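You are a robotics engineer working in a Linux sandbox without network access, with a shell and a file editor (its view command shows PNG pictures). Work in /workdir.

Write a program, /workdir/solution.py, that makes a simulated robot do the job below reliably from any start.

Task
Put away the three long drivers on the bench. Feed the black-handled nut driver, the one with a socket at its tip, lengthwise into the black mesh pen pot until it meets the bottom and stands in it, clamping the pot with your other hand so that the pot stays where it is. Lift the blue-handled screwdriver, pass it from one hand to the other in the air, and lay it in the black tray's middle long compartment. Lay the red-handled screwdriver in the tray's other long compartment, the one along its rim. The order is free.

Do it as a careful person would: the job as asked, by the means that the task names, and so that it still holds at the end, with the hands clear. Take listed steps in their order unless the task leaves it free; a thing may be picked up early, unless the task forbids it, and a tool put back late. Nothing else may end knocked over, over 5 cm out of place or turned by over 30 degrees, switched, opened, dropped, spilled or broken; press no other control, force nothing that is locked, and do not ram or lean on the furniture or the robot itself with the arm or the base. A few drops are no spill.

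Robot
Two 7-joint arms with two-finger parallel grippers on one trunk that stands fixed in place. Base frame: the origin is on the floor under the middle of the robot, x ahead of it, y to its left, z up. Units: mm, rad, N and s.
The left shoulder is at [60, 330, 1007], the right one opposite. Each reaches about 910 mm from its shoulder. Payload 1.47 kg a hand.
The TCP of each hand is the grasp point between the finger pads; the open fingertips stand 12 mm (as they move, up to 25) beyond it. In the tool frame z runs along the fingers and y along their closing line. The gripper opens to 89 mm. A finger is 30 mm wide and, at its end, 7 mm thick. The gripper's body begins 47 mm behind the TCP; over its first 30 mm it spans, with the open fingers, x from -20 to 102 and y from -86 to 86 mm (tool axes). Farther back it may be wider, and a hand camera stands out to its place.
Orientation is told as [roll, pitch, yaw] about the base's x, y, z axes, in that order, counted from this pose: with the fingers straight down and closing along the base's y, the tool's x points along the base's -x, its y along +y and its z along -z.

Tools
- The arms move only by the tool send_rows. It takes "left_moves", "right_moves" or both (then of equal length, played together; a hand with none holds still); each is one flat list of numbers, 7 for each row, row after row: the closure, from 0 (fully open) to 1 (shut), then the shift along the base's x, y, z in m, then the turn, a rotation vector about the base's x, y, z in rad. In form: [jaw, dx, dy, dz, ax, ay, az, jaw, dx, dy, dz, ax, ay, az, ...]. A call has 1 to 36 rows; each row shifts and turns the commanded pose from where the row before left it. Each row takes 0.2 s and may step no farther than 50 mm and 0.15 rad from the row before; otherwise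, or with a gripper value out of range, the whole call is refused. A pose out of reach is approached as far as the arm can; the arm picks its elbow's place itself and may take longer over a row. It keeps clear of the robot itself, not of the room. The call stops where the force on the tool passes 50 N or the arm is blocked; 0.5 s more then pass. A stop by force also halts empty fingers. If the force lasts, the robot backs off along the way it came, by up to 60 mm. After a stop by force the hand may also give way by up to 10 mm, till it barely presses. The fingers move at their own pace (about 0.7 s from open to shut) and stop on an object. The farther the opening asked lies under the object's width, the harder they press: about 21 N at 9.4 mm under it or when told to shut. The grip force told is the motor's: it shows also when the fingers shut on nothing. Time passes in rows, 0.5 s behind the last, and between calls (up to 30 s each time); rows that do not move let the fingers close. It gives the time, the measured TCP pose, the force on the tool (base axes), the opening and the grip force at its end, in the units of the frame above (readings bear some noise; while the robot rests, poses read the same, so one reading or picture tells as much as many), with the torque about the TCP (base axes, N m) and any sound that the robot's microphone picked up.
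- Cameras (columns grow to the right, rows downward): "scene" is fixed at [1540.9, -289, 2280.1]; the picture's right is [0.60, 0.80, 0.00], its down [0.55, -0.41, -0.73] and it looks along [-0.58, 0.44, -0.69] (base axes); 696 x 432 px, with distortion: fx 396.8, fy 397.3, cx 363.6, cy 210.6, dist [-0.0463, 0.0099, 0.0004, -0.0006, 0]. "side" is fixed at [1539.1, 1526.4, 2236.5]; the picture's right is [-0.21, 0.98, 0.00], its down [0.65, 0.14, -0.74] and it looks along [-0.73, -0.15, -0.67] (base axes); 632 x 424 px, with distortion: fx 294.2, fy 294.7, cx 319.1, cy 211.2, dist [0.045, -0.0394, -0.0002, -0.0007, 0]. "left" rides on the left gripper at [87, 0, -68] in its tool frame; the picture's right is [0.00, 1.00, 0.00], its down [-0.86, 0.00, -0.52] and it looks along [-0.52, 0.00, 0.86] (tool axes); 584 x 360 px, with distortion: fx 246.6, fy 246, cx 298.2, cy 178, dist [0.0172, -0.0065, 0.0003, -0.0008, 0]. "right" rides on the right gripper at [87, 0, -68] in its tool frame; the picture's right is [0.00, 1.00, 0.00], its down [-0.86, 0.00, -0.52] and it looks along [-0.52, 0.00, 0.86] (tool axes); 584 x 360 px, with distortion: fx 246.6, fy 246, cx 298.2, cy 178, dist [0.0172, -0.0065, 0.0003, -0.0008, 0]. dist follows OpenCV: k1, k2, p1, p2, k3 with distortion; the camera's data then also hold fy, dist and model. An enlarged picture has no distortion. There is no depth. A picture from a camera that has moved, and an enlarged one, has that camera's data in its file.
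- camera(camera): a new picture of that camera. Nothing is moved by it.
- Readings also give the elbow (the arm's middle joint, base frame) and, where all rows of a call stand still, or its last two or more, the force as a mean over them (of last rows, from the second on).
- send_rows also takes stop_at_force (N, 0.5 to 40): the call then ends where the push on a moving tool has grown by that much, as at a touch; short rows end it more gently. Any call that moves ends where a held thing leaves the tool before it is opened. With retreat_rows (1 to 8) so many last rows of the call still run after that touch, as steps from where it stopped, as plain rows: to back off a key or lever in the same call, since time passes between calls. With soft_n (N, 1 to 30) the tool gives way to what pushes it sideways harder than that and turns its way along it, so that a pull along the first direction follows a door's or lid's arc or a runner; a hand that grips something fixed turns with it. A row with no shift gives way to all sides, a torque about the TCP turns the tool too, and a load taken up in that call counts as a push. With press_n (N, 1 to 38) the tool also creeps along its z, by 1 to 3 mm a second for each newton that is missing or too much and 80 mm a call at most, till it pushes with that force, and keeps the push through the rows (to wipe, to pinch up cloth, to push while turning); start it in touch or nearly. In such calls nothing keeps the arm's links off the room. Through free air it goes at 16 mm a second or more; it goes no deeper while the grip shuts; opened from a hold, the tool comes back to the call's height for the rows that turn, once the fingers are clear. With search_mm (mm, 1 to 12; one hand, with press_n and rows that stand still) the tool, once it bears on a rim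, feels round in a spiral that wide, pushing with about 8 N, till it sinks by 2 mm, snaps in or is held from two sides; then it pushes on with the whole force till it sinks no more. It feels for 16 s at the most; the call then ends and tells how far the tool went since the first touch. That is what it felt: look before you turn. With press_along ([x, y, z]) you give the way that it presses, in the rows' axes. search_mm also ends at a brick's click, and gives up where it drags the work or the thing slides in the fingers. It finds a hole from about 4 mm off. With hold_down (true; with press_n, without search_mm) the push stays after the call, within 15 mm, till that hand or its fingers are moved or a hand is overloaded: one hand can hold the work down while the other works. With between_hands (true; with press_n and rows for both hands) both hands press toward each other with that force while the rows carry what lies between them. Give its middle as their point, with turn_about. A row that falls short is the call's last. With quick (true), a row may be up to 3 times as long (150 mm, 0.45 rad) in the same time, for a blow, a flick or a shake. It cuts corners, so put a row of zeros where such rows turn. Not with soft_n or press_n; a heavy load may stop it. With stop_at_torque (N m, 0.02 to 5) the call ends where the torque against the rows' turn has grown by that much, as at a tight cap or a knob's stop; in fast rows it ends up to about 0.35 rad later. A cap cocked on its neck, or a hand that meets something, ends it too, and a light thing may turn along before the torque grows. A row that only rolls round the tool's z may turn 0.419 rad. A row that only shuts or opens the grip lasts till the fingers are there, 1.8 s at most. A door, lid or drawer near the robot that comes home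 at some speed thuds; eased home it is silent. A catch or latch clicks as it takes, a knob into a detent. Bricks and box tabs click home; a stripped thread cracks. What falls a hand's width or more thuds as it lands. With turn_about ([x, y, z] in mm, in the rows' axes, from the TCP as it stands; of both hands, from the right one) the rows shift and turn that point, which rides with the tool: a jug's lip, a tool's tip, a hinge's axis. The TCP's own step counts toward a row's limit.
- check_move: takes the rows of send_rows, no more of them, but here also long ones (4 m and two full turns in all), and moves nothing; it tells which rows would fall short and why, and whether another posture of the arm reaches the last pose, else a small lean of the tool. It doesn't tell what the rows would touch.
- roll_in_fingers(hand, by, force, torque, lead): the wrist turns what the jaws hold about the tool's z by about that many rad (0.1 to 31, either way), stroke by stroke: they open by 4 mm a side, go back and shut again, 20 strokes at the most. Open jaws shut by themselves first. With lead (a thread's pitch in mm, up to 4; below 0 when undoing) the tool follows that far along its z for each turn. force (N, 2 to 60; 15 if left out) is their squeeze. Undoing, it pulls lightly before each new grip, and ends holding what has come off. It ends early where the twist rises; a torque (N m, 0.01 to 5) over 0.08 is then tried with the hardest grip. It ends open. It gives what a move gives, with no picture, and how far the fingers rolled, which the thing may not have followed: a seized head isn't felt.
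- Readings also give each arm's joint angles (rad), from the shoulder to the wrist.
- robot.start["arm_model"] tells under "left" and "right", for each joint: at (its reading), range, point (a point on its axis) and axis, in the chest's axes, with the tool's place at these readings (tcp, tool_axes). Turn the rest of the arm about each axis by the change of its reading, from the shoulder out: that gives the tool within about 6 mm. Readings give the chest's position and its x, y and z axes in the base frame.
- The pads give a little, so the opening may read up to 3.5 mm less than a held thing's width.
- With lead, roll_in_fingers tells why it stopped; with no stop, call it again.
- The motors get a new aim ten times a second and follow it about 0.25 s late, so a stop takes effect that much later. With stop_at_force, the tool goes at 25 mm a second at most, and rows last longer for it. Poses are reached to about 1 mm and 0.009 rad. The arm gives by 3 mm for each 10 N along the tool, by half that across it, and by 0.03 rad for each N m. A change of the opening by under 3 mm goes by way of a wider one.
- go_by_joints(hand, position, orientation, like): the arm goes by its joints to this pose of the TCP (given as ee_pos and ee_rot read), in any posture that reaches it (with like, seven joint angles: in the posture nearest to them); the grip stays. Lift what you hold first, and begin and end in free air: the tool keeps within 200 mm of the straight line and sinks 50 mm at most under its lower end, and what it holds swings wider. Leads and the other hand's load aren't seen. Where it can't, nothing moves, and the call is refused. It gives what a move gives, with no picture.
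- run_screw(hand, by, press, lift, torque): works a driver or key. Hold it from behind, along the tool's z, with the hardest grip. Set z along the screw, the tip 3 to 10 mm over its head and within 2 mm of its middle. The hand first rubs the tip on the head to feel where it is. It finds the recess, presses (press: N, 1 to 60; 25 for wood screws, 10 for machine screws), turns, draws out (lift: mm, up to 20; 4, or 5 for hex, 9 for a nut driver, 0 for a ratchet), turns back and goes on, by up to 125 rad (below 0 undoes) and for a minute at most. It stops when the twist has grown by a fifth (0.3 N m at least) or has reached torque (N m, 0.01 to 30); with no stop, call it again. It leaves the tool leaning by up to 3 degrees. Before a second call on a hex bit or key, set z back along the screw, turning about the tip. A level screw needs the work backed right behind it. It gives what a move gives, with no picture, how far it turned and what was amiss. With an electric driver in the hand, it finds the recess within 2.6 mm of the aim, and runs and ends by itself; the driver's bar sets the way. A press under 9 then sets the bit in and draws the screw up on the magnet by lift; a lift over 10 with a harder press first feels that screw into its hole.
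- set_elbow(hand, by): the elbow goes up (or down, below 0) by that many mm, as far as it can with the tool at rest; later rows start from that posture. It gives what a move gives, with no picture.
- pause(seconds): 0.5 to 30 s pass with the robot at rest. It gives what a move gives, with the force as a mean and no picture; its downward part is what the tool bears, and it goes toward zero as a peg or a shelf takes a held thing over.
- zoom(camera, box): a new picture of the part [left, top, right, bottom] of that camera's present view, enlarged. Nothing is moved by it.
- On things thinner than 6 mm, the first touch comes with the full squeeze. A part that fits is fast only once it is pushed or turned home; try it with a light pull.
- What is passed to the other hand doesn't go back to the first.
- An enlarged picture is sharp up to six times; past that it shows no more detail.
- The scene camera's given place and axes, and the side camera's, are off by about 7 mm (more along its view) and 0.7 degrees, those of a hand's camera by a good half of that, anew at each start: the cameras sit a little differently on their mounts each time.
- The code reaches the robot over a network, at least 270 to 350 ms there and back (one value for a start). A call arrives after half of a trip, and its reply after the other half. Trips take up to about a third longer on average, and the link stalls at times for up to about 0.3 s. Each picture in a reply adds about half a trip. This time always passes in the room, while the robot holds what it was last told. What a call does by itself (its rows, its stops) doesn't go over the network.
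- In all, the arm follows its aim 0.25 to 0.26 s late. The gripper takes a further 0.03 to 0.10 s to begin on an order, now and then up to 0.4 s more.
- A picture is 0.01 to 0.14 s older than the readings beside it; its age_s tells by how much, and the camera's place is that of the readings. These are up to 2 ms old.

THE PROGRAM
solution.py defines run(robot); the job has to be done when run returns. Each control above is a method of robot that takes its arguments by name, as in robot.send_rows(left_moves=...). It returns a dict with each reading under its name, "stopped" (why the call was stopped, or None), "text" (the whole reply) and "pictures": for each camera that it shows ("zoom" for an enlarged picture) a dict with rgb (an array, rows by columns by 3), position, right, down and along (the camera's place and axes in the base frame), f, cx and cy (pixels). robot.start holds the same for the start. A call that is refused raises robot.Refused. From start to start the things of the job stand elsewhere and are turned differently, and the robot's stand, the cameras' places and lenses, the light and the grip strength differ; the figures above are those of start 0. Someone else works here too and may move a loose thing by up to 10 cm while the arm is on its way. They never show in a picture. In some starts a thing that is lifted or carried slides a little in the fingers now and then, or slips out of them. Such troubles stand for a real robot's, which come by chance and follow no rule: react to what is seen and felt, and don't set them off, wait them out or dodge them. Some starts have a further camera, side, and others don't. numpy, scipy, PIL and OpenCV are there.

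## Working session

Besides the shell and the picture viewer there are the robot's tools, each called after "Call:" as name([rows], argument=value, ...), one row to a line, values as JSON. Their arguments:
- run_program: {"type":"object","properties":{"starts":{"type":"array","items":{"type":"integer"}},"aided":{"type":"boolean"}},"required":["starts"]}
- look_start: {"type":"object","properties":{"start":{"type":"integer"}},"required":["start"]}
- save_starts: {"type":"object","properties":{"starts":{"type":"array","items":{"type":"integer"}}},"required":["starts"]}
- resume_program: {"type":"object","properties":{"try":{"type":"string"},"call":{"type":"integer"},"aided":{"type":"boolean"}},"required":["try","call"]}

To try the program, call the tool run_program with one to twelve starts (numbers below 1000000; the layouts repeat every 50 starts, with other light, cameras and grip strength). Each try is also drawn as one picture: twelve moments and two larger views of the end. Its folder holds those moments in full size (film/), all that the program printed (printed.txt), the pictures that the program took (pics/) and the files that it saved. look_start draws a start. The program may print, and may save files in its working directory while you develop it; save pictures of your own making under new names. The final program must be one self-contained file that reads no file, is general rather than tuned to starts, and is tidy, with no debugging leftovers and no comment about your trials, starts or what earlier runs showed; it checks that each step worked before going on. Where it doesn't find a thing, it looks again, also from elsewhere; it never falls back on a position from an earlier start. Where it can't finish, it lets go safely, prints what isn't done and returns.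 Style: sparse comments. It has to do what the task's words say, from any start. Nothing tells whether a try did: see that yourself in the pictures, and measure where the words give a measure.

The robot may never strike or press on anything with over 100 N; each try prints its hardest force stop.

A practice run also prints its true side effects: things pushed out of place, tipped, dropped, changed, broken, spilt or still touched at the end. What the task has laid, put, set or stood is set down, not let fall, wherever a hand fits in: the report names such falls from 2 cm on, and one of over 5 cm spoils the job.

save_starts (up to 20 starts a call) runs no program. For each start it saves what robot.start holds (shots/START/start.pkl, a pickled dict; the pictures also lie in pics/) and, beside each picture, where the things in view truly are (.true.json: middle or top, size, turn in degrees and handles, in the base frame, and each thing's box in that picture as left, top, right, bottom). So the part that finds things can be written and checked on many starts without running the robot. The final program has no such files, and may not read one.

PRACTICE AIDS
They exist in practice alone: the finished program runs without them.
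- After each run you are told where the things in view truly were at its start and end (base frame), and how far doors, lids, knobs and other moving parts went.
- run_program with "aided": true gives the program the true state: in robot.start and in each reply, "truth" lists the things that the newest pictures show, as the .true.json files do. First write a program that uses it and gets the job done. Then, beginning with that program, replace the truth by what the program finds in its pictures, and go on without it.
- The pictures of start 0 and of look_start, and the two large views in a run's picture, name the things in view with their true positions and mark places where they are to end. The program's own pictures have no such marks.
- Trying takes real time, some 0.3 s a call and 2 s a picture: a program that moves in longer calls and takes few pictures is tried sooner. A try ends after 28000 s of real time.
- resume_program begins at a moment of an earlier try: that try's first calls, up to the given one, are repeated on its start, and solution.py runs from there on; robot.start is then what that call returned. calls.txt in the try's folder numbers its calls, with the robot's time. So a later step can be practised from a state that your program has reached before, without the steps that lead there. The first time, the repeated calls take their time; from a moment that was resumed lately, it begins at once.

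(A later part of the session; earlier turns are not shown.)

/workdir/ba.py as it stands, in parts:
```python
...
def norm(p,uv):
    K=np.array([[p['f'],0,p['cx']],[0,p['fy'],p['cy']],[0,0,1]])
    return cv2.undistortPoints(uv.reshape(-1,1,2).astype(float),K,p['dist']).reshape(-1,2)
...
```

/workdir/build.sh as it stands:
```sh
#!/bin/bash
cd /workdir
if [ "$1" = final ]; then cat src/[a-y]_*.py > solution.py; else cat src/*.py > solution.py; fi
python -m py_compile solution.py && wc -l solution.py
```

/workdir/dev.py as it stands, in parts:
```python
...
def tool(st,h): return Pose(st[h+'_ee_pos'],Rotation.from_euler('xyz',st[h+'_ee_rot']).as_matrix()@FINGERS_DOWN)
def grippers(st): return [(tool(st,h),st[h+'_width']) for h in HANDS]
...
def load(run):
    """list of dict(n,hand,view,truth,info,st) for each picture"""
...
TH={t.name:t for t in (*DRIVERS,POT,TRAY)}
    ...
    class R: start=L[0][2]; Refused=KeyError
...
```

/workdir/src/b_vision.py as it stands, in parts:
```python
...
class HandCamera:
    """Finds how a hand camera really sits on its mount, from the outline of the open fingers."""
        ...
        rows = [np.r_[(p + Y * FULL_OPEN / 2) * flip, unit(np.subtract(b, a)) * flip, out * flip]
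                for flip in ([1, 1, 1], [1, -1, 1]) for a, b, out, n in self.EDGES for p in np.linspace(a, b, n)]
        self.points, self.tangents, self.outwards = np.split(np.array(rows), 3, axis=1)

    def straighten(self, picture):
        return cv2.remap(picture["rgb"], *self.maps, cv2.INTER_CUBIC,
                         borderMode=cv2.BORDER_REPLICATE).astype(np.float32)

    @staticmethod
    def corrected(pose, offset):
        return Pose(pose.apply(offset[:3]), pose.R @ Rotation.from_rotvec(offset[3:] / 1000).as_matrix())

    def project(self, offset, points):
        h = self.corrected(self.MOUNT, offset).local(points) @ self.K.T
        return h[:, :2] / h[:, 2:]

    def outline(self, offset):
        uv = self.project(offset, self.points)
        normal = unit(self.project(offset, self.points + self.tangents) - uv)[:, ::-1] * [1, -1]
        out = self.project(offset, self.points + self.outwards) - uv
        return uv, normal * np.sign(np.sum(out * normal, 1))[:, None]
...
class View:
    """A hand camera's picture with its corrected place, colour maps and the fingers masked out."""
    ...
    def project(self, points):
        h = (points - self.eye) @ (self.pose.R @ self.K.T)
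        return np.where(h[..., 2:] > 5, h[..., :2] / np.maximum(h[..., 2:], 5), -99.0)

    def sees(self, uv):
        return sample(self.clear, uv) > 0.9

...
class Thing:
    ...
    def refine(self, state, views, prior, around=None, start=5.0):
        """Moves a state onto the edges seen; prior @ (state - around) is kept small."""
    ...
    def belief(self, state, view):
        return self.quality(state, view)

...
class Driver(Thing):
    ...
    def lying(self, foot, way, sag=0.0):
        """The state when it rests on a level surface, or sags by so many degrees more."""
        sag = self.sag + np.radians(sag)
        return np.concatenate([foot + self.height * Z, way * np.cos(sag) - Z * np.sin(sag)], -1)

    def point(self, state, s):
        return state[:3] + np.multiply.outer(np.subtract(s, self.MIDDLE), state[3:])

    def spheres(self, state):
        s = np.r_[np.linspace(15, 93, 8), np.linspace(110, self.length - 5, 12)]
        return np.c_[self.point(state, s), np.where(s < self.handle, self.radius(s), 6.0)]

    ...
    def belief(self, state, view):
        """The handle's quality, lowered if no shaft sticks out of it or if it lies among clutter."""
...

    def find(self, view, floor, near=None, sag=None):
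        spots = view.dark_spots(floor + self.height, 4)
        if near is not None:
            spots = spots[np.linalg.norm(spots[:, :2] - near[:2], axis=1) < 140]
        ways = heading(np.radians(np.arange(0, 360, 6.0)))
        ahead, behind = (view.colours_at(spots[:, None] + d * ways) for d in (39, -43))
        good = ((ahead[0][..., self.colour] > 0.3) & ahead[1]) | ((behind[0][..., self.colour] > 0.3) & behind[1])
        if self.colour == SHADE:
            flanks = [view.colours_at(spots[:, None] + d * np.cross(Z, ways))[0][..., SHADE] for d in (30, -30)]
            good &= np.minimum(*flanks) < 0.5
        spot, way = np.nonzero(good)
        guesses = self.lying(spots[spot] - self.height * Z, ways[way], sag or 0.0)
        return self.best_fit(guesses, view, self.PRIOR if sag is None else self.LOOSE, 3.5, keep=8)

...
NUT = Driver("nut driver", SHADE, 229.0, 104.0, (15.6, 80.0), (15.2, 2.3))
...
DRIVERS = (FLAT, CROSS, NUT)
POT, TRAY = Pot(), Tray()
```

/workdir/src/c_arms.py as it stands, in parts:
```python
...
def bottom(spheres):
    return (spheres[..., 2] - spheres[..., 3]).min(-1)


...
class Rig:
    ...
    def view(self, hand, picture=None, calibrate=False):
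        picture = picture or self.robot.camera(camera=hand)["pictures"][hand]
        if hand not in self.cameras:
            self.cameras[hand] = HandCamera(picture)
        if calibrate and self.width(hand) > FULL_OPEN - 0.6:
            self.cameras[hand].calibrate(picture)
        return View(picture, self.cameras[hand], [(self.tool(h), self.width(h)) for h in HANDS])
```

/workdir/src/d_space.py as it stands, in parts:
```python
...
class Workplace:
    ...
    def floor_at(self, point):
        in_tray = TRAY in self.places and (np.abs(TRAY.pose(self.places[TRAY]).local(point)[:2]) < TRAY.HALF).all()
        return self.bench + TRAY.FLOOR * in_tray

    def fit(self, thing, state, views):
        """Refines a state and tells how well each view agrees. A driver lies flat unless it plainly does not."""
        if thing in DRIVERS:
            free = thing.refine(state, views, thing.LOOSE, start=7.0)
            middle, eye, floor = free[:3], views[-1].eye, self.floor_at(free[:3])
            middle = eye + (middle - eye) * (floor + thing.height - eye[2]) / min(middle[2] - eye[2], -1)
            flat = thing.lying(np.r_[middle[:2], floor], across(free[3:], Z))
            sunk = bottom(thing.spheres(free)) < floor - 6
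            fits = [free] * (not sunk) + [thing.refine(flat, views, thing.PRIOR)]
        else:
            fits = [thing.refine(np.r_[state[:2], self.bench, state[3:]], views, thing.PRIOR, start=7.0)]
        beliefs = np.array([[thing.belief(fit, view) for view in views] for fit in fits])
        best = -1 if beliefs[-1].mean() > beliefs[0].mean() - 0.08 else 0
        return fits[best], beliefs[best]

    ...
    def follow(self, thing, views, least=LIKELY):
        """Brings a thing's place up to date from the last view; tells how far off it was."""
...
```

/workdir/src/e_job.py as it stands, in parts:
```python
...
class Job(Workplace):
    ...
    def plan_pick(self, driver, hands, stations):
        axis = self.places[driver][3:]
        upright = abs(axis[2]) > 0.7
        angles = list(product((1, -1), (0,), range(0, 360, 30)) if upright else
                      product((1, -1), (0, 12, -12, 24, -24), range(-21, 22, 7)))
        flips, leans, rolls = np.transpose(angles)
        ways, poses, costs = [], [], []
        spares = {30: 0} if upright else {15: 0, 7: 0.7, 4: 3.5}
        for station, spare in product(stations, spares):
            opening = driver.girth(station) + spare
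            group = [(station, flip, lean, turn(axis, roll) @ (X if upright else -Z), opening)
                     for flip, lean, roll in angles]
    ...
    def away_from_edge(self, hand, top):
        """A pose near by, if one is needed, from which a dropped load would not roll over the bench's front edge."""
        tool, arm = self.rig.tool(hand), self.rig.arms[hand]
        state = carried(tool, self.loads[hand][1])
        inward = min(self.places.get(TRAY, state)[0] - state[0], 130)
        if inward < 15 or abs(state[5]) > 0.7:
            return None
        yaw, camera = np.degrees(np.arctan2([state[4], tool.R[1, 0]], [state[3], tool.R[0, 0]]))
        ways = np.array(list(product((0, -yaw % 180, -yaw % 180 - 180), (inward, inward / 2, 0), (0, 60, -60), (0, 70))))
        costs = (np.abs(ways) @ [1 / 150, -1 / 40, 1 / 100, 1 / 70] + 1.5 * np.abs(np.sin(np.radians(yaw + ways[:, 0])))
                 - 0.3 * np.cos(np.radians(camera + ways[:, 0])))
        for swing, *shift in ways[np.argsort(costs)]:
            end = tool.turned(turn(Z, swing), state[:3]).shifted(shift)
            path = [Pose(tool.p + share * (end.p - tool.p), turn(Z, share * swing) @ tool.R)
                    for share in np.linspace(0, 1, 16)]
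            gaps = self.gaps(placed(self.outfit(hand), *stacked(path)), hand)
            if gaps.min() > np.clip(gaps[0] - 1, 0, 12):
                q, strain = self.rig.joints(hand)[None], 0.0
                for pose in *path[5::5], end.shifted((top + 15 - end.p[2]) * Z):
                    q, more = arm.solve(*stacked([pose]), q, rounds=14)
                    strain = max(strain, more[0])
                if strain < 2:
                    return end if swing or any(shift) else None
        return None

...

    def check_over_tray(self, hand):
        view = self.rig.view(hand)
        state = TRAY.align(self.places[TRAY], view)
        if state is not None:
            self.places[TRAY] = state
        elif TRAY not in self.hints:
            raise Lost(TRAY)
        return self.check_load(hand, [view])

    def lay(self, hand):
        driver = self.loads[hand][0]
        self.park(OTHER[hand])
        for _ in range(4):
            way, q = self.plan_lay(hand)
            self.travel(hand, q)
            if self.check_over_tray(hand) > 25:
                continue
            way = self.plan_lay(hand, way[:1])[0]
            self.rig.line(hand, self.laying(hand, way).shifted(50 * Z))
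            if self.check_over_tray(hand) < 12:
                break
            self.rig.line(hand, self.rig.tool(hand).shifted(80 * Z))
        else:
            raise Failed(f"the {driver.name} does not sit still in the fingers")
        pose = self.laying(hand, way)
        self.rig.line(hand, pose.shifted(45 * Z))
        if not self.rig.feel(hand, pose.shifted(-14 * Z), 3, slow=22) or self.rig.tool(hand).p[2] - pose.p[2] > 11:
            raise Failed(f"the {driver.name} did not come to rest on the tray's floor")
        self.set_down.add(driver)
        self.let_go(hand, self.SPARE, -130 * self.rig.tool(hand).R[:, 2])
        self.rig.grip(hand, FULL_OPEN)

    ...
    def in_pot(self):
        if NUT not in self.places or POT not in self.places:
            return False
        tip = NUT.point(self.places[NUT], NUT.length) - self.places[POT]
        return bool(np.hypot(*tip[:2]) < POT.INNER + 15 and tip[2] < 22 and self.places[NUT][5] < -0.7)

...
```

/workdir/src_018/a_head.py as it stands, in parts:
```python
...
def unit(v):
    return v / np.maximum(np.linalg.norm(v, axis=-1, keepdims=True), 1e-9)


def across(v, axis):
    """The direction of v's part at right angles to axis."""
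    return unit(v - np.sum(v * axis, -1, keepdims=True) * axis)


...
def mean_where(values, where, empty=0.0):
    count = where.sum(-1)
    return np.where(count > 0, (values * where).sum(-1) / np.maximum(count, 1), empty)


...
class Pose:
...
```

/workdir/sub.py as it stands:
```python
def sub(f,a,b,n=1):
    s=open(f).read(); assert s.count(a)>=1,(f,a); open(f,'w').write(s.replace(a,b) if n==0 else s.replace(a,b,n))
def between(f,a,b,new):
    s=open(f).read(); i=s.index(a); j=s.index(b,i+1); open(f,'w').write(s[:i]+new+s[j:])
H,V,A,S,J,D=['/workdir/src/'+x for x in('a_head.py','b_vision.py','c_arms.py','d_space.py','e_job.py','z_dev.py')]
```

```bash
cd /workdir; cat > t_inpot.py <<'EOF'
from dev import *
import os
if not os.path.exists('inpot.pkl'):
    out=[]
    for f in sorted(sum([glob.glob(f'/workdir/runs/{r}*/log.pkl') for r in ('018','019','020')],[])):
        run=os.path.basename(os.path.dirname(f)); L=pickle.load(open(f,'rb')); st=L[0][2]
        offs=[e[3]['offs'] for e in L if e[3]][-1]
        for n,(name,k,r,info) in enumerate(L):
            if name=='camera':
                T=[t for t in r.get('truth',[]) if t['name']=='nut driver']; pl=info['places']
                if T and 'nut driver' in pl and pl['nut driver'][5]<-.7 and (info['where'][-1]=='pick' or (info['where'][-1]=='inspect' and abs(tool(st,k['camera']).R[2,2]+.956)>.01)):
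                    h=k['camera']; out.append(dict(run=run,n=n,pic=r['pictures'][h],off=offs[h],gr=[(p.p,p.R,w) for p,w in grippers(st)],places=pl,true=np.array(T[0]['centre']),bench=info['bench'],where=info['where'][-1]))
            elif name not in('start','pad'): st=r
    pickle.dump(out,open('inpot.pkl','wb'))
E=[]
for r in pickle.load(open('inpot.pkl','rb')):
    cam=HandCamera(r['pic']); cam.offset=r['off']; v=View(r['pic'],cam,[(Pose(p,R),w) for p,R,w in r['gr']])
    j=Job.__new__(Job); j.bench=r['bench']; j.places={TH[k]:x for k,x in r['places'].items()}
    try: j.follow(NUT,[v],0.3)
    except Lost: print(r['run'],r['n'],'LOST'); continue
    s=j.places[NUT]; e=NUT.point(s,114.5)-r['true']; tip=NUT.point(s,229)-j.places[POT]; E.append(np.r_[e,np.hypot(*tip[:2]),tip[2]])
    if np.abs(e).max()>7 or not j.in_pot(): print(r['run'],r['n'],r['where'],e,tip,j.in_pot(),round(NUT.belief(s,v),2))
E=np.array(E); print(len(E),E.mean(0),E.std(0),np.abs(E).max(0))
EOF
python t_inpot.py; cat > e10.py <<'EOF'
from sub import *
between(S,"    def fit(self, thing, state, views):","        beliefs = np.array(",
'''    def fit(self, thing, state, views):
        """Refines a state and tells how well each view agrees. A driver rests on the floor unless it plainly does not."""
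        if thing in DRIVERS:
            free = thing.refine(state, views, thing.LOOSE, start=7.0)
            floor = self.floor_at(free[:3])
            fits = [free] * int(bottom(thing.spheres(free)) > floor - 6) + [thing.settle(free, views, floor)]
        else:
            fits = [thing.refine(np.r_[state[:2], self.bench, state[3:]], views, thing.PRIOR, start=7.0)]
''')
sub(V,"    def find(self, view, floor, near=None, sag=None):",'''    def settle(self, state, views, floor):
        """Refines a state such that the driver lies on the floor or, if it is upright, stands on its tip."""
        if self.upright(state):
            reach = self.length - self.MIDDLE
            around = np.r_[state[:2], floor + 1 - reach * state[5], state[3:]]
            return self.refine(state, views, np.r_[self.LOOSE, [[0, 0, 1, 0, 0, reach]]], around)
        eye = views[-1].eye
        middle = eye + (state[:3] - eye) * (floor + self.height - eye[2]) / min(state[2] - eye[2], -1)
        return self.refine(self.lying(np.r_[middle[:2], floor], across(state[3:], Z)), views, self.PRIOR)

    def find(self, view, floor, near=None, sag=None):''')
sub(V,"    def point(self, state, s):",'''    @staticmethod
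    def upright(state):
        return state[5] < -0.7

    def point(self, state, s):''')
sub(J,'''        axis = self.places[driver][3:]
        upright = abs(axis[2]) > 0.7
''','''        axis, upright = self.places[driver][3:], driver.upright(self.places[driver])
''')
sub(J,"abs(state[5]) > 0.7","Driver.upright(state)")
sub(J,"self.places[NUT][5] < -0.7","NUT.upright(self.places[NUT])")
sub(J,"    def check_over_tray(self, hand):","    def check_over_tray(self, hand, close=False):")
sub(J,"        elif TRAY not in self.hints:","        elif close and TRAY not in self.hints:")
sub(J,"self.check_over_tray(hand) < 12","self.check_over_tray(hand, close=True) < 12")
EOF
python e10.py; ./build.sh; python t_inpot.py
```

```text
018_start20 219 pick [-0.69 -0.03 -1.37] [-4.33 81.14 -2.88] False 0.95
018_start20 224 pick [ 1.48  3.97 -1.22] [ 0.45 88.04 -2.6 ] False 0.56
018_start20 228 pick [14.41 33.11  0.13] [ 26.9  146.57   5.32] False 0.63
018_start20 231 pick [-3.14 -7.63 -1.6 ] [-9.78 63.02 -2.87] False 0.59
018_start20 234 pick [ 0.41  1.22 -1.77] [-2.76 79.44 -3.33] False 0.54
018_start20 236 pick [ 0.86  2.12 -2.02] [-0.86 83.26 -3.53] False 0.63
018_start20 240 pick [ 2.12  5.68 -0.98] [ 2.39 92.76 -2.13] False 0.56
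018_start20 242 pick [-0.45  0.46 -0.94] [-3.51 80.11 -2.49] False 0.63
018_start22 99 inspect [ 4.03 -9.87  8.7 ] [13.1   8.96 11.79] True 0.7
019_start26 107 inspect [-2.27 -8.29  8.83] [-6.08  9.   11.4 ] True 0.84
019_start29 202 inspect [ 5.71 -6.19 10.64] [ 15.06 -26.98  12.16] True 0.53
019_start29 214 LOST
019_start29 216 LOST
019_start29 222 LOST
019_start29 246 LOST
019_start29 248 LOST
019_start29 254 LOST
019_start32 89 LOST
019_start32 91 LOST
019_start32 96 LOST
020_start44 154 pick [ 9.83 -2.65 -0.92] [ 5.52 13.97  4.13] True 0.96
52 [ 0.76 -3.69  2.96 28.42  6.57] [ 3.03  5.89  2.9  28.79  4.7 ] [ 14.41  33.11  10.64 149.02  19.1 ]
1658 solution.py
018_start20 219 pick [-0.7  -2.7  -1.09] [-4.37 75.07 -2.65] False 0.95
018_start20 224 pick [ 2.42  6.13 -0.94] [ 2.87 93.64 -2.05] False 0.56
018_start20 228 pick [11.49 24.92 -2.83] [ 20.14 127.73  -1.05] False 0.55
018_start20 231 pick [ -5.28 -12.5   -1.7 ] [-16.2   48.63  -1.74] True 0.6
018_start20 234 pick [-2.75 -5.26 -0.74] [-9.15 66.39 -2.08] False 0.54
018_start20 236 pick [ 1.06  2.88 -1.73] [ 0.   86.06 -3.16] False 0.67
018_start20 240 pick [ 2.66  6.88 -0.83] [ 3.48 95.19 -1.86] False 0.56
018_start20 242 pick [-0.38  0.64 -0.81] [-3.35 80.61 -2.35] False 0.66
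019_start29 214 LOST
019_start29 216 LOST
019_start29 222 LOST
019_start29 246 LOST
019_start29 248 LOST
019_start29 254 LOST
019_start29 279 inspect [-1.58  4.31 -7.71] [  5.63 -22.67  -0.48] True 0.61
019_start32 89 LOST
019_start32 91 LOST
019_start32 96 LOST
52 [ 0.28  0.81 -2.65 35.01 -0.27] [ 2.9   4.49  2.21 23.51  2.42] [ 11.49  24.92   7.71 129.31   7.7 ]
```

```bash
cd /workdir; sed -i 's/floor + 1 - reach \* state\[5\]/floor + Pot.FLOOR - reach * state[5]/' src/b_vision.py; awk 'length>120{print FILENAME":"FNR": "$0}' src/[a-e]*.py; python -m pyflakes --version 2>&1 | head -1; python - <<'EOF'
import ast,re,glob
s=''.join(open(f).read() for f in sorted(glob.glob('/workdir/src/[a-y]_*.py')))
names=set()
for n in ast.walk(ast.parse(s)):
    if isinstance(n,(ast.FunctionDef,ast.ClassDef)): names.add(n.name)
    if isinstance(n,ast.Name) and isinstance(n.ctx,ast.Store): names.add(n.id)
    if isinstance(n,ast.Attribute) and isinstance(n.ctx,ast.Store): names.add(n.attr)
    if isinstance(n,ast.arg): names.add(n.arg)
print([n for n in names if len(re.findall(r'\b'+n+r'\b',s))<2])
EOF
```

```text
src/b_vision.py:232:         return mean_where(view.sees(view.project(points)), valid)[0] > 0.7 and np.linalg.norm(state[:3] - view.eye) < 600
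src/b_vision.py:326:             return mean_where(colours[..., channel], seen & (np.sum(normal * unit(view.eye - points), -1) > 0.25), np.nan)
src/b_vision.py:387:         ups = np.array([(x, y, np.sqrt(reach ** 2 - x * x - y * y)) for x, y in product(span, span) if np.hypot(x, y) < 100])
src/c_arms.py:139:         """Moves towards a pose, creeping over the last stretch; tells whether the hand or its load touched something."""
src/d_space.py:131:         """Refines a state and tells how well each view agrees. A driver rests on the floor unless it plainly does not."""
src/e_job.py:182:         ways = np.array(list(product((0, -yaw % 180, -yaw % 180 - 180), (inward, inward / 2, 0), (0, 60, -60), (0, 70))))
python3.13: No module named pyflakes
[]
```

```bash
cd /workdir; cat > e11.py <<'EOF'
from sub import *
sub(V,"        return mean_where(view.sees(view.project(points)), valid)[0] > 0.7 and np.linalg.norm(state[:3] - view.eye) < 600",
"""        share = mean_where(view.sees(view.project(points)), valid)[0]
        return share > 0.7 and np.linalg.norm(state[:3] - view.eye) < 600""")
sub(V,"            return mean_where(colours[..., channel], seen & (np.sum(normal * unit(view.eye - points), -1) > 0.25), np.nan)",
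"""            facing = np.sum(normal * unit(view.eye - points), -1) > 0.25
            return mean_where(colours[..., channel], seen & facing, np.nan)""")
sub(V,"        ups = np.array([(x, y, np.sqrt(reach ** 2 - x * x - y * y)) for x, y in product(span, span) if np.hypot(x, y) < 100])",
"""        ups = np.array([(x, y, np.sqrt(reach ** 2 - x * x - y * y))
                        for x, y in product(span, span) if np.hypot(x, y) < 100])""")
sub(A,"tells whether the hand or its load touched something.","tells whether something was touched.")
sub(S,"A driver rests on the floor unless it plainly does not.","A driver is at rest on the floor, if that fits.")
sub(J,"        ways = np.array(list(product((0, -yaw % 180, -yaw % 180 - 180), (inward, inward / 2, 0), (0, 60, -60), (0, 70))))",
"""        swings = 0, -yaw % 180, -yaw % 180 - 180
        ways = np.array(list(product(swings, (inward, inward / 2, 0), (0, 60, -60), (0, 70))))""")
EOF
python e11.py; ./build.sh; awk 'length>120' src/[a-e]*.py
```

```text
1662 solution.py
```

Call:
run_program(starts=[48,49,50,51,53,58,59,66,79,80,82,83], aided=true)

```text
start 48: the program ran to its end; ended at 248 s after 115 calls; force stops 0; side effects: none; picture: runs/021_start48/film.png
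truly, at the start (base frame, mm): pen pot middle [585.0, -13.0, 799.0], turned -102.0 degrees; nut driver middle [635.0, 182.0, 765.0], turned 92.0 degrees; instrument stand middle [124.0, 2220.0, 1025.0], turned 0.0 degrees; flat screwdriver middle [640.0, 475.0, 765.0], turned 87.0 degrees; tool tray top [550.0, -266.0, 754.0], turned 0.0 degrees; cross screwdriver middle [474.0, 323.0, 765.0], turned -94.0 degrees; tool tray top [550.0, -193.0, 754.0], turned 0.0 degrees; tool tray middle [550.0, -270.0, 767.0], turned 0.0 degrees
truly, at the end (base frame, mm): pen pot middle [585.0, -13.0, 799.0], turned -102.0 degrees; nut driver middle [578.0, 26.0, 867.0], turned -84.0 degrees; instrument stand middle [124.0, 2220.0, 1025.0], turned 0.0 degrees; flat screwdriver middle [546.0, -266.0, 761.0], turned 0.0 degrees; tool tray top [550.0, -266.0, 754.0], turned 0.0 degrees; cross screwdriver middle [554.0, -190.0, 769.0], turned 1.0 degrees; tool tray top [550.0, -193.0, 754.0], turned 0.0 degrees; tool tray middle [550.0, -270.0, 767.0], turned 0.0 degrees; aa battery middle [711.0, 434.0, 757.0], turned 40.0 degrees
truly, parts that move: green multimeter dial turns from -90 (shut) to 90 (open) degrees: -90 at the start, -90 to -90 on the way, -90 at the end

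start 49: the program ran to its end; ended at 246 s after 119 calls; force stops 0; side effects: none; picture: runs/021_start49/film.png
truly, at the start (base frame, mm): pen pot middle [505.0, -71.0, 799.0], turned -32.0 degrees; nut driver middle [630.0, 170.0, 765.0], turned 90.0 degrees; instrument stand middle [124.0, 2120.0, 1025.0], turned 0.0 degrees; flat screwdriver middle [552.0, 137.0, 765.0], turned -91.0 degrees; tool tray top [550.0, -366.0, 754.0], turned 0.0 degrees; cross screwdriver middle [462.0, 113.0, 765.0], turned -85.0 degrees; tool tray top [550.0, -293.0, 754.0], turned 0.0 degrees
truly, at the end (base frame, mm): pen pot middle [505.0, -71.0, 799.0], turned -32.0 degrees; nut driver middle [508.0, -31.0, 867.0], turned -104.0 degrees; instrument stand middle [124.0, 2120.0, 1025.0], turned 0.0 degrees; flat screwdriver middle [549.0, -370.0, 761.0], turned -2.0 degrees; tool tray top [550.0, -366.0, 754.0], turned 0.0 degrees; cross screwdriver middle [549.0, -293.0, 769.0], turned -179.0 degrees; tool tray top [550.0, -293.0, 754.0], turned 0.0 degrees; tool tray middle [550.0, -370.0, 767.0], turned 0.0 degrees
truly, parts that move: green multimeter dial turns from -90 (shut) to 90 (open) degrees: -90 at the start, -90 to -90 on the way, -90 at the end
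Setback: the blue screwdriver is not where it was.

start 50: the program ran to its end; ended at 241 s after 109 calls; force stops 0; side effects: none; picture: runs/021_start50/film.png
truly, at the start (base frame, mm): pen pot middle [610.0, -15.0, 799.0], turned 78.0 degrees; nut driver middle [633.0, 333.0, 765.0], turned -93.0 degrees; instrument stand middle [124.0, 2170.0, 1025.0], turned 0.0 degrees; flat screwdriver middle [550.0, 220.0, 765.0], turned 90.0 degrees; tool tray top [550.0, -316.0, 754.0], turned 0.0 degrees; cross screwdriver middle [470.0, 179.0, 765.0], turned -87.0 degrees; tool tray top [550.0, -243.0, 754.0], turned 0.0 degrees
truly, at the end (base frame, mm): pen pot middle [609.0, -14.0, 799.0], turned 79.0 degrees; nut driver middle [602.0, 24.0, 868.0], turned -81.0 degrees; instrument stand middle [124.0, 2170.0, 1025.0], turned 0.0 degrees; flat screwdriver middle [551.0, -315.0, 761.0], turned 0.0 degrees; tool tray top [550.0, -316.0, 754.0], turned 0.0 degrees; cross screwdriver middle [548.0, -241.0, 769.0], turned -180.0 degrees; tool tray top [550.0, -243.0, 754.0], turned 0.0 degrees; tool tray middle [550.0, -320.0, 767.0], turned 0.0 degrees
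truly, parts that move: green multimeter dial turns from -90 (shut) to 90 (open) degrees: -90 at the start, -90 to -90 on the way, -90 at the end

start 51: the program ran to its end; ended at 244 s after 111 calls; force stops 0; side effects: none; picture: runs/021_start51/film.png
truly, at the start (base frame, mm): pen pot middle [443.0, -91.0, 799.0], turned -69.0 degrees; nut driver middle [530.0, 220.0, 765.0], turned 90.0 degrees; instrument stand middle [24.0, 2170.0, 1025.0], turned 0.0 degrees; flat screwdriver middle [391.0, 326.0, 765.0], turned -38.0 degrees; tool tray top [450.0, -316.0, 754.0], turned 0.0 degrees; cross screwdriver middle [336.0, -55.0, 765.0], turned 93.0 degrees; tool tray top [450.0, -243.0, 754.0], turned 0.0 degrees; tool tray middle [450.0, -320.0, 767.0], turned 0.0 degrees; bolt middle [600.0, -240.0, 759.0], turned 96.0 degrees; block battery middle [610.0, 75.0, 774.0], turned 30.0 degrees; wide capacitor middle [630.0, -290.0, 763.0], turned -10.0 degrees; bolt middle [615.0, -165.0, 759.0], turned 25.0 degrees; tall capacitor middle [608.0, -110.0, 765.0], turned -90.0 degrees; worn eraser middle [649.0, -350.0, 755.0], turned 40.0 degrees; 10 ohm cement resistor middle [620.0, -40.0, 755.0], turned 65.0 degrees; red test prod middle [642.0, 129.0, 756.0], turned 9.0 degrees
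truly, at the end (base frame, mm): pen pot middle [442.0, -91.0, 799.0], turned -69.0 degrees; nut driver middle [449.0, -52.0, 868.0], turned -103.0 degrees; instrument stand middle [24.0, 2170.0, 1025.0], turned 0.0 degrees; flat screwdriver middle [453.0, -318.0, 761.0], turned 180.0 degrees; tool tray top [450.0, -316.0, 754.0], turned 0.0 degrees; cross screwdriver middle [450.0, -246.0, 769.0], turned 1.0 degrees; tool tray top [450.0, -243.0, 754.0], turned 0.0 degrees; tool tray middle [450.0, -320.0, 767.0], turned 0.0 degrees; aa battery middle [611.0, 384.0, 757.0], turned 40.0 degrees; sponge middle [660.0, -530.0, 766.0]; spare rectifier board middle [650.0, -428.0, 770.0], turned 12.0 degrees; worn eraser middle [649.0, -350.0, 755.0], turned 40.0 degrees; pliers middle [710.0, 447.0, 758.0], turned -8.0 degrees; aa battery middle [671.0, 356.0, 757.0], turned -20.0 degrees; wide capacitor middle [630.0, -290.0, 763.0], turned -10.0 degrees
truly, parts that move: green multimeter dial turns from -90 (shut) to 90 (open) degrees: -90 at the start, -90 to -90 on the way, -90 at the end

start 53: the program ran to its end; ended at 251 s after 116 calls; force stops 0; side effects: none; picture: runs/021_start53/film.png
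truly, at the start (base frame, mm): pen pot middle [528.0, -32.0, 799.0], turned 29.0 degrees; nut driver middle [580.0, 220.0, 765.0], turned 90.0 degrees; instrument stand middle [74.0, 2170.0, 1025.0], turned 0.0 degrees; flat screwdriver middle [401.0, 423.0, 765.0], turned -81.0 degrees; tool tray top [500.0, -316.0, 754.0], turned 0.0 degrees; cross screwdriver middle [400.0, -69.0, 765.0], turned -106.0 degrees; tool tray top [500.0, -243.0, 754.0], turned 0.0 degrees; tool tray middle [500.0, -320.0, 767.0], turned 0.0 degrees
truly, at the end (base frame, mm): pen pot middle [528.0, -32.0, 799.0], turned 30.0 degrees; nut driver middle [528.0, 9.0, 867.0], turned -97.0 degrees; instrument stand middle [74.0, 2170.0, 1025.0], turned 0.0 degrees; flat screwdriver middle [500.0, -314.0, 761.0], turned 0.0 degrees; tool tray top [500.0, -316.0, 754.0], turned 0.0 degrees; cross screwdriver middle [497.0, -243.0, 769.0], turned -179.0 degrees; tool tray top [500.0, -243.0, 754.0], turned 0.0 degrees; tool tray middle [500.0, -320.0, 767.0], turned 0.0 degrees; aa battery middle [661.0, 384.0, 757.0], turned 40.0 degrees; spare rectifier board middle [700.0, -428.0, 770.0], turned 12.0 degrees; sponge middle [710.0, -530.0, 766.0]
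truly, parts that move: green multimeter dial turns from -90 (shut) to 90 (open) degrees: -90 at the start, -90 to -90 on the way, -90 at the end

start 58: the program ran to its end; ended at 565 s after 244 calls; force stops 0; side effects: none; picture: runs/021_start58/film.png
truly, at the start (base frame, mm): pen pot middle [562.0, 64.0, 799.0], turned 80.0 degrees; nut driver middle [580.0, 270.0, 765.0], turned 90.0 degrees; instrument stand middle [74.0, 2220.0, 1025.0], turned 0.0 degrees; flat screwdriver middle [488.0, 506.0, 765.0], turned -78.0 degrees; tool tray top [500.0, -266.0, 754.0], turned 0.0 degrees; cross screwdriver middle [436.0, 6.0, 765.0], turned 69.0 degrees; tool tray top [500.0, -193.0, 754.0], turned 0.0 degrees; block battery middle [660.0, 125.0, 774.0], turned 30.0 degrees; tool tray middle [500.0, -270.0, 767.0], turned 0.0 degrees
truly, at the end (base frame, mm): pen pot middle [562.0, 65.0, 799.0], turned 80.0 degrees; nut driver middle [557.0, 98.0, 869.0], turned -78.0 degrees; instrument stand middle [74.0, 2220.0, 1025.0], turned 0.0 degrees; flat screwdriver middle [499.0, -262.0, 769.0], turned 1.0 degrees; tool tray top [500.0, -266.0, 754.0], turned 0.0 degrees; cross screwdriver middle [498.0, -193.0, 769.0], turned 180.0 degrees; tool tray top [500.0, -193.0, 754.0], turned 0.0 degrees; tool tray middle [500.0, -270.0, 767.0], turned 0.0 degrees; aa battery middle [661.0, 434.0, 757.0], turned 40.0 degrees; sponge middle [710.0, -480.0, 766.0]; spare rectifier board middle [700.0, -378.0, 770.0], turned 12.0 degrees
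truly, parts that move: green multimeter dial turns from -90 (shut) to 90 (open) degrees: -90 at the start, -90 to -90 on the way, -90 at the end
Setback: the blue screwdriver has slipped out of the left hand.
Setback: the nut driver has slipped out of the left hand.
Setback: the nut driver has slipped out of the left hand.
Setback: the nut driver can't be brought over the pen pot.
Setback: the nut driver can't be brought over the pen pot.

start 59: the program ran to its end; ended at 228 s after 110 calls; force stops 0; side effects: none; picture: runs/021_start59/film.png
truly, at the start (base frame, mm): pen pot middle [512.0, 48.0, 799.0], turned -7.0 degrees; nut driver middle [472.0, 318.0, 765.0], turned 3.0 degrees; instrument stand middle [74.0, 2220.0, 1025.0], turned 0.0 degrees; flat screwdriver middle [450.0, 475.0, 765.0], turned -170.0 degrees; tool tray top [500.0, -266.0, 754.0], turned 0.0 degrees; cross screwdriver middle [406.0, 121.0, 765.0], turned 105.0 degrees; tool tray top [500.0, -193.0, 754.0], turned 0.0 degrees; tool tray middle [500.0, -270.0, 767.0], turned 0.0 degrees
truly, at the end (base frame, mm): pen pot middle [511.0, 48.0, 799.0], turned -7.0 degrees; nut driver middle [517.0, 86.0, 868.0], turned -121.0 degrees; instrument stand middle [74.0, 2220.0, 1025.0], turned 0.0 degrees; flat screwdriver middle [500.0, -266.0, 761.0], turned 180.0 degrees; tool tray top [500.0, -267.0, 754.0], turned 0.0 degrees; cross screwdriver middle [500.0, -192.0, 769.0], turned -180.0 degrees; tool tray top [500.0, -194.0, 754.0], turned 0.0 degrees; tool tray middle [500.0, -270.0, 767.0], turned 0.0 degrees; aa battery middle [661.0, 434.0, 757.0], turned 40.0 degrees; sponge middle [710.0, -480.0, 766.0]; spare rectifier board middle [700.0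, -378.0, 770.0], turned 12.0 degrees
truly, parts that move: green multimeter dial turns from -90 (shut) to 90 (open) degrees: -90 at the start, -90 to -90 on the way, -90 at the end

start 66: the program ran to its end; ended at 245 s after 116 calls; force stops 0; side effects: none; picture: runs/021_start66/film.png
truly, at the start (base frame, mm): pen pot middle [543.0, -23.0, 799.0], turned -84.0 degrees; nut driver middle [580.0, 270.0, 765.0], turned 90.0 degrees; instrument stand middle [74.0, 2220.0, 1025.0], turned 0.0 degrees; flat screwdriver middle [493.0, 499.0, 765.0], turned 26.0 degrees; tool tray top [500.0, -266.0, 754.0], turned 0.0 degrees; cross screwdriver middle [407.0, 61.0, 765.0], turned 79.0 degrees; tool tray top [500.0, -193.0, 754.0], turned 0.0 degrees; block battery middle [660.0, 125.0, 774.0], turned 30.0 degrees; red test prod middle [692.0, 179.0, 756.0], turned 9.0 degrees; tool tray middle [500.0, -270.0, 767.0], turned 0.0 degrees; 10 ohm cement resistor middle [670.0, 10.0, 755.0], turned 65.0 degrees; insulating tape middle [725.0, 75.0, 759.0], turned 0.0 degrees; black test prod middle [692.0, 350.0, 756.0], turned -5.0 degrees
truly, at the end (base frame, mm): pen pot middle [543.0, -23.0, 799.0], turned -84.0 degrees; nut driver middle [539.0, 16.0, 868.0], turned -91.0 degrees; instrument stand middle [74.0, 2220.0, 1025.0], turned 0.0 degrees; flat screwdriver middle [499.0, -265.0, 761.0], turned 0.0 degrees; tool tray top [500.0, -266.0, 754.0], turned 0.0 degrees; cross screwdriver middle [500.0, -193.0, 769.0], turned -179.0 degrees; tool tray top [500.0, -193.0, 754.0], turned 0.0 degrees; tool tray middle [500.0, -270.0, 767.0], turned 0.0 degrees; aa battery middle [661.0, 434.0, 757.0], turned 40.0 degrees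; sponge middle [710.0, -480.0, 766.0]; spare rectifier board middle [700.0, -378.0, 770.0], turned 12.0 degrees
truly, parts that move: green multimeter dial turns from -90 (shut) to 90 (open) degrees: -90 at the start, -90 to -90 on the way, -90 at the end

start 79: the program ran to its end; ended at 277 s after 113 calls; force stops 0; side effects: none; picture: runs/021_start79/film.png
truly, at the start (base frame, mm): pen pot middle [419.0, -123.0, 799.0], turned -99.0 degrees; nut driver middle [522.0, 194.0, 765.0], turned -79.0 degrees; instrument stand middle [24.0, 2170.0, 1025.0], turned 0.0 degrees; flat screwdriver middle [450.0, 220.0, 765.0], turned 90.0 degrees; tool tray top [450.0, -316.0, 754.0], turned 0.0 degrees; cross screwdriver middle [364.0, 237.0, 765.0], turned 67.0 degrees; tool tray top [450.0, -243.0, 754.0], turned 0.0 degrees; tool tray middle [450.0, -320.0, 767.0], turned 0.0 degrees; bolt middle [600.0, -240.0, 759.0], turned 96.0 degrees; wide capacitor middle [630.0, -290.0, 763.0], turned -10.0 degrees; block battery middle [610.0, 75.0, 774.0], turned 30.0 degrees; bolt middle [615.0, -165.0, 759.0], turned 25.0 degrees; tall capacitor middle [608.0, -110.0, 765.0], turned -90.0 degrees
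truly, at the end (base frame, mm): pen pot middle [418.0, -123.0, 799.0], turned -99.0 degrees; nut driver middle [426.0, -85.0, 868.0], turned -103.0 degrees; instrument stand middle [24.0, 2170.0, 1025.0], turned 0.0 degrees; flat screwdriver middle [453.0, -318.0, 761.0], turned 180.0 degrees; tool tray top [450.0, -316.0, 754.0], turned 0.0 degrees; cross screwdriver middle [452.0, -241.0, 769.0], turned 179.0 degrees; tool tray top [450.0, -243.0, 754.0], turned 0.0 degrees; tool tray middle [450.0, -320.0, 767.0], turned 0.0 degrees; aa battery middle [611.0, 384.0, 757.0], turned 40.0 degrees; sponge middle [660.0, -530.0, 766.0]; spare rectifier board middle [650.0, -428.0, 770.0], turned 12.0 degrees; worn eraser middle [649.0, -350.0, 755.0], turned 40.0 degrees; pliers middle [710.0, 447.0, 758.0], turned -8.0 degrees; aa battery middle [671.0, 356.0, 757.0], turned -20.0 degrees; wide capacitor middle [630.0, -290.0, 763.0], turned -10.0 degrees
truly, parts that move: green multimeter dial turns from -90 (shut) to 90 (open) degrees: -90 at the start, -90 to -90 on the way, -90 at the end

start 80: the program ran to its end; ended at 262 s after 113 calls; force stops 0; side effects: none; picture: runs/021_start80/film.png
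truly, at the start (base frame, mm): pen pot middle [476.0, 8.0, 799.0], turned -176.0 degrees; nut driver middle [536.0, 316.0, 765.0], turned -95.0 degrees; instrument stand middle [24.0, 2170.0, 1025.0], turned 0.0 degrees; flat screwdriver middle [450.0, 220.0, 765.0], turned 90.0 degrees; tool tray top [450.0, -316.0, 754.0], turned 0.0 degrees; cross screwdriver middle [373.0, 190.0, 765.0], turned -75.0 degrees; tool tray top [450.0, -243.0, 754.0], turned 0.0 degrees; tool tray middle [450.0, -320.0, 767.0], turned 0.0 degrees; tall capacitor middle [608.0, -110.0, 765.0], turned -90.0 degrees; bolt middle [615.0, -165.0, 759.0], turned 25.0 degrees; bolt middle [600.0, -240.0, 759.0], turned 96.0 degrees
truly, at the end (base frame, mm): pen pot middle [476.0, 8.0, 799.0], turned -176.0 degrees; nut driver middle [476.0, 48.0, 868.0], turned -94.0 degrees; instrument stand middle [24.0, 2170.0, 1025.0], turned 0.0 degrees; flat screwdriver middle [452.0, -318.0, 761.0], turned -180.0 degrees; tool tray top [450.0, -316.0, 754.0], turned 0.0 degrees; cross screwdriver middle [449.0, -242.0, 769.0], turned -180.0 degrees; tool tray top [450.0, -243.0, 754.0], turned 0.0 degrees; tool tray middle [450.0, -320.0, 767.0], turned 0.0 degrees; aa battery middle [611.0, 384.0, 757.0], turned 40.0 degrees; spare rectifier board middle [650.0, -428.0, 770.0], turned 12.0 degrees; worn eraser middle [649.0, -350.0, 755.0], turned 40.0 degrees; pliers middle [710.0, 447.0, 758.0], turned -8.0 degrees; wide capacitor middle [630.0, -290.0, 763.0], turned -10.0 degrees; aa battery middle [671.0, 356.0, 757.0], turned -20.0 degrees
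truly, parts that move: green multimeter dial turns from -90 (shut) to 90 (open) degrees: -90 at the start, -90 to -90 on the way, -90 at the end

start 82: the program ran to its end; ended at 266 s after 119 calls; force stops 0; side effects: none; picture: runs/021_start82/film.png
truly, at the start (base frame, mm): pen pot middle [504.0, -104.0, 799.0], turned 155.0 degrees; nut driver middle [630.0, 220.0, 765.0], turned 90.0 degrees; instrument stand middle [124.0, 2170.0, 1025.0], turned 0.0 degrees; flat screwdriver middle [550.0, 220.0, 765.0], turned 90.0 degrees; tool tray top [550.0, -316.0, 754.0], turned 0.0 degrees; cross screwdriver middle [477.0, 228.0, 765.0], turned 86.0 degrees; tool tray top [550.0, -243.0, 754.0], turned 0.0 degrees; block battery middle [710.0, 75.0, 774.0], turned 30.0 degrees; tool tray middle [550.0, -320.0, 767.0], turned 0.0 degrees; red test prod middle [742.0, 129.0, 756.0], turned 9.0 degrees
truly, at the end (base frame, mm): pen pot middle [502.0, -103.0, 799.0], turned 156.0 degrees; nut driver middle [504.0, -64.0, 867.0], turned -93.0 degrees; instrument stand middle [124.0, 2170.0, 1025.0], turned 0.0 degrees; flat screwdriver middle [551.0, -316.0, 761.0], turned 0.0 degrees; tool tray top [550.0, -319.0, 754.0], turned 0.0 degrees; cross screwdriver middle [547.0, -248.0, 769.0], turned -179.0 degrees; tool tray top [550.0, -246.0, 754.0], turned 0.0 degrees; tool tray middle [550.0, -322.0, 767.0], turned 0.0 degrees
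truly, parts that move: green multimeter dial turns from -90 (shut) to 90 (open) degrees: -90 at the start, -90 to -90 on the way, -90 at the end; top bench drawer slides from 0 (shut) to 360 (open) mm: 0 at the start, 0 to 0 on the way, 0 at the end

start 83: the program ran to its end; ended at 310 s after 145 calls; force stops 0; side effects: none; picture: runs/021_start83/film.png
truly, at the start (base frame, mm): pen pot middle [435.0, -38.0, 799.0], turned -126.0 degrees; nut driver middle [501.0, 174.0, 765.0], turned 71.0 degrees; instrument stand middle [24.0, 2120.0, 1025.0], turned 0.0 degrees; flat screwdriver middle [432.0, 338.0, 765.0], turned 169.0 degrees; tool tray top [450.0, -366.0, 754.0], turned 0.0 degrees; cross screwdriver middle [380.0, 179.0, 765.0], turned -76.0 degrees; tool tray top [450.0, -293.0, 754.0], turned 0.0 degrees; block battery middle [610.0, 25.0, 774.0], turned 30.0 degrees; red test prod middle [642.0, 79.0, 756.0], turned 9.0 degrees; black test prod middle [642.0, 250.0, 756.0], turned -5.0 degrees; aa battery middle [611.0, 334.0, 757.0], turned 40.0 degrees; green multimeter dial middle [725.0, 178.0, 787.0], turned to -90.0 degrees (shut -90.0, open 90.0); aa battery middle [671.0, 306.0, 757.0], turned -20.0 degrees; green multimeter middle [741.0, 178.0, 779.0], turned -90.0 degrees; insulating tape middle [675.0, -25.0, 759.0], turned 0.0 degrees; 10 ohm cement resistor middle [620.0, -90.0, 755.0], turned 65.0 degrees
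truly, at the end (base frame, mm): pen pot middle [433.0, -38.0, 799.0], turned -125.0 degrees; nut driver middle [440.0, 0.0, 868.0], turned -101.0 degrees; instrument stand middle [24.0, 2120.0, 1025.0], turned 0.0 degrees; flat screwdriver middle [451.0, -362.0, 761.0], turned 180.0 degrees; tool tray top [450.0, -365.0, 754.0], turned 0.0 degrees; cross screwdriver middle [449.0, -292.0, 769.0], turned -180.0 degrees; tool tray top [450.0, -292.0, 754.0], turned 0.0 degrees; tool tray middle [450.0, -369.0, 767.0], turned 0.0 degrees; spare rectifier board middle [650.0, -478.0, 770.0], turned 12.0 degrees; sponge middle [660.0, -580.0, 766.0]; worn eraser middle [649.0, -400.0, 755.0], turned 40.0 degrees; aa battery middle [611.0, 334.0, 757.0], turned 40.0 degrees; wide capacitor middle [630.0, -340.0, 763.0], turned -10.0 degrees; bolt middle [600.0, -290.0, 759.0], turned 96.0 degrees
truly, parts that move: green multimeter dial turns from -90 (shut) to 90 (open) degrees: -90 at the start, -90 to -90 on the way, -90 at the end
Setback: the red screwdriver has slipped out of the right hand.
Setback: the red screwdriver has slipped out of the right hand.
```

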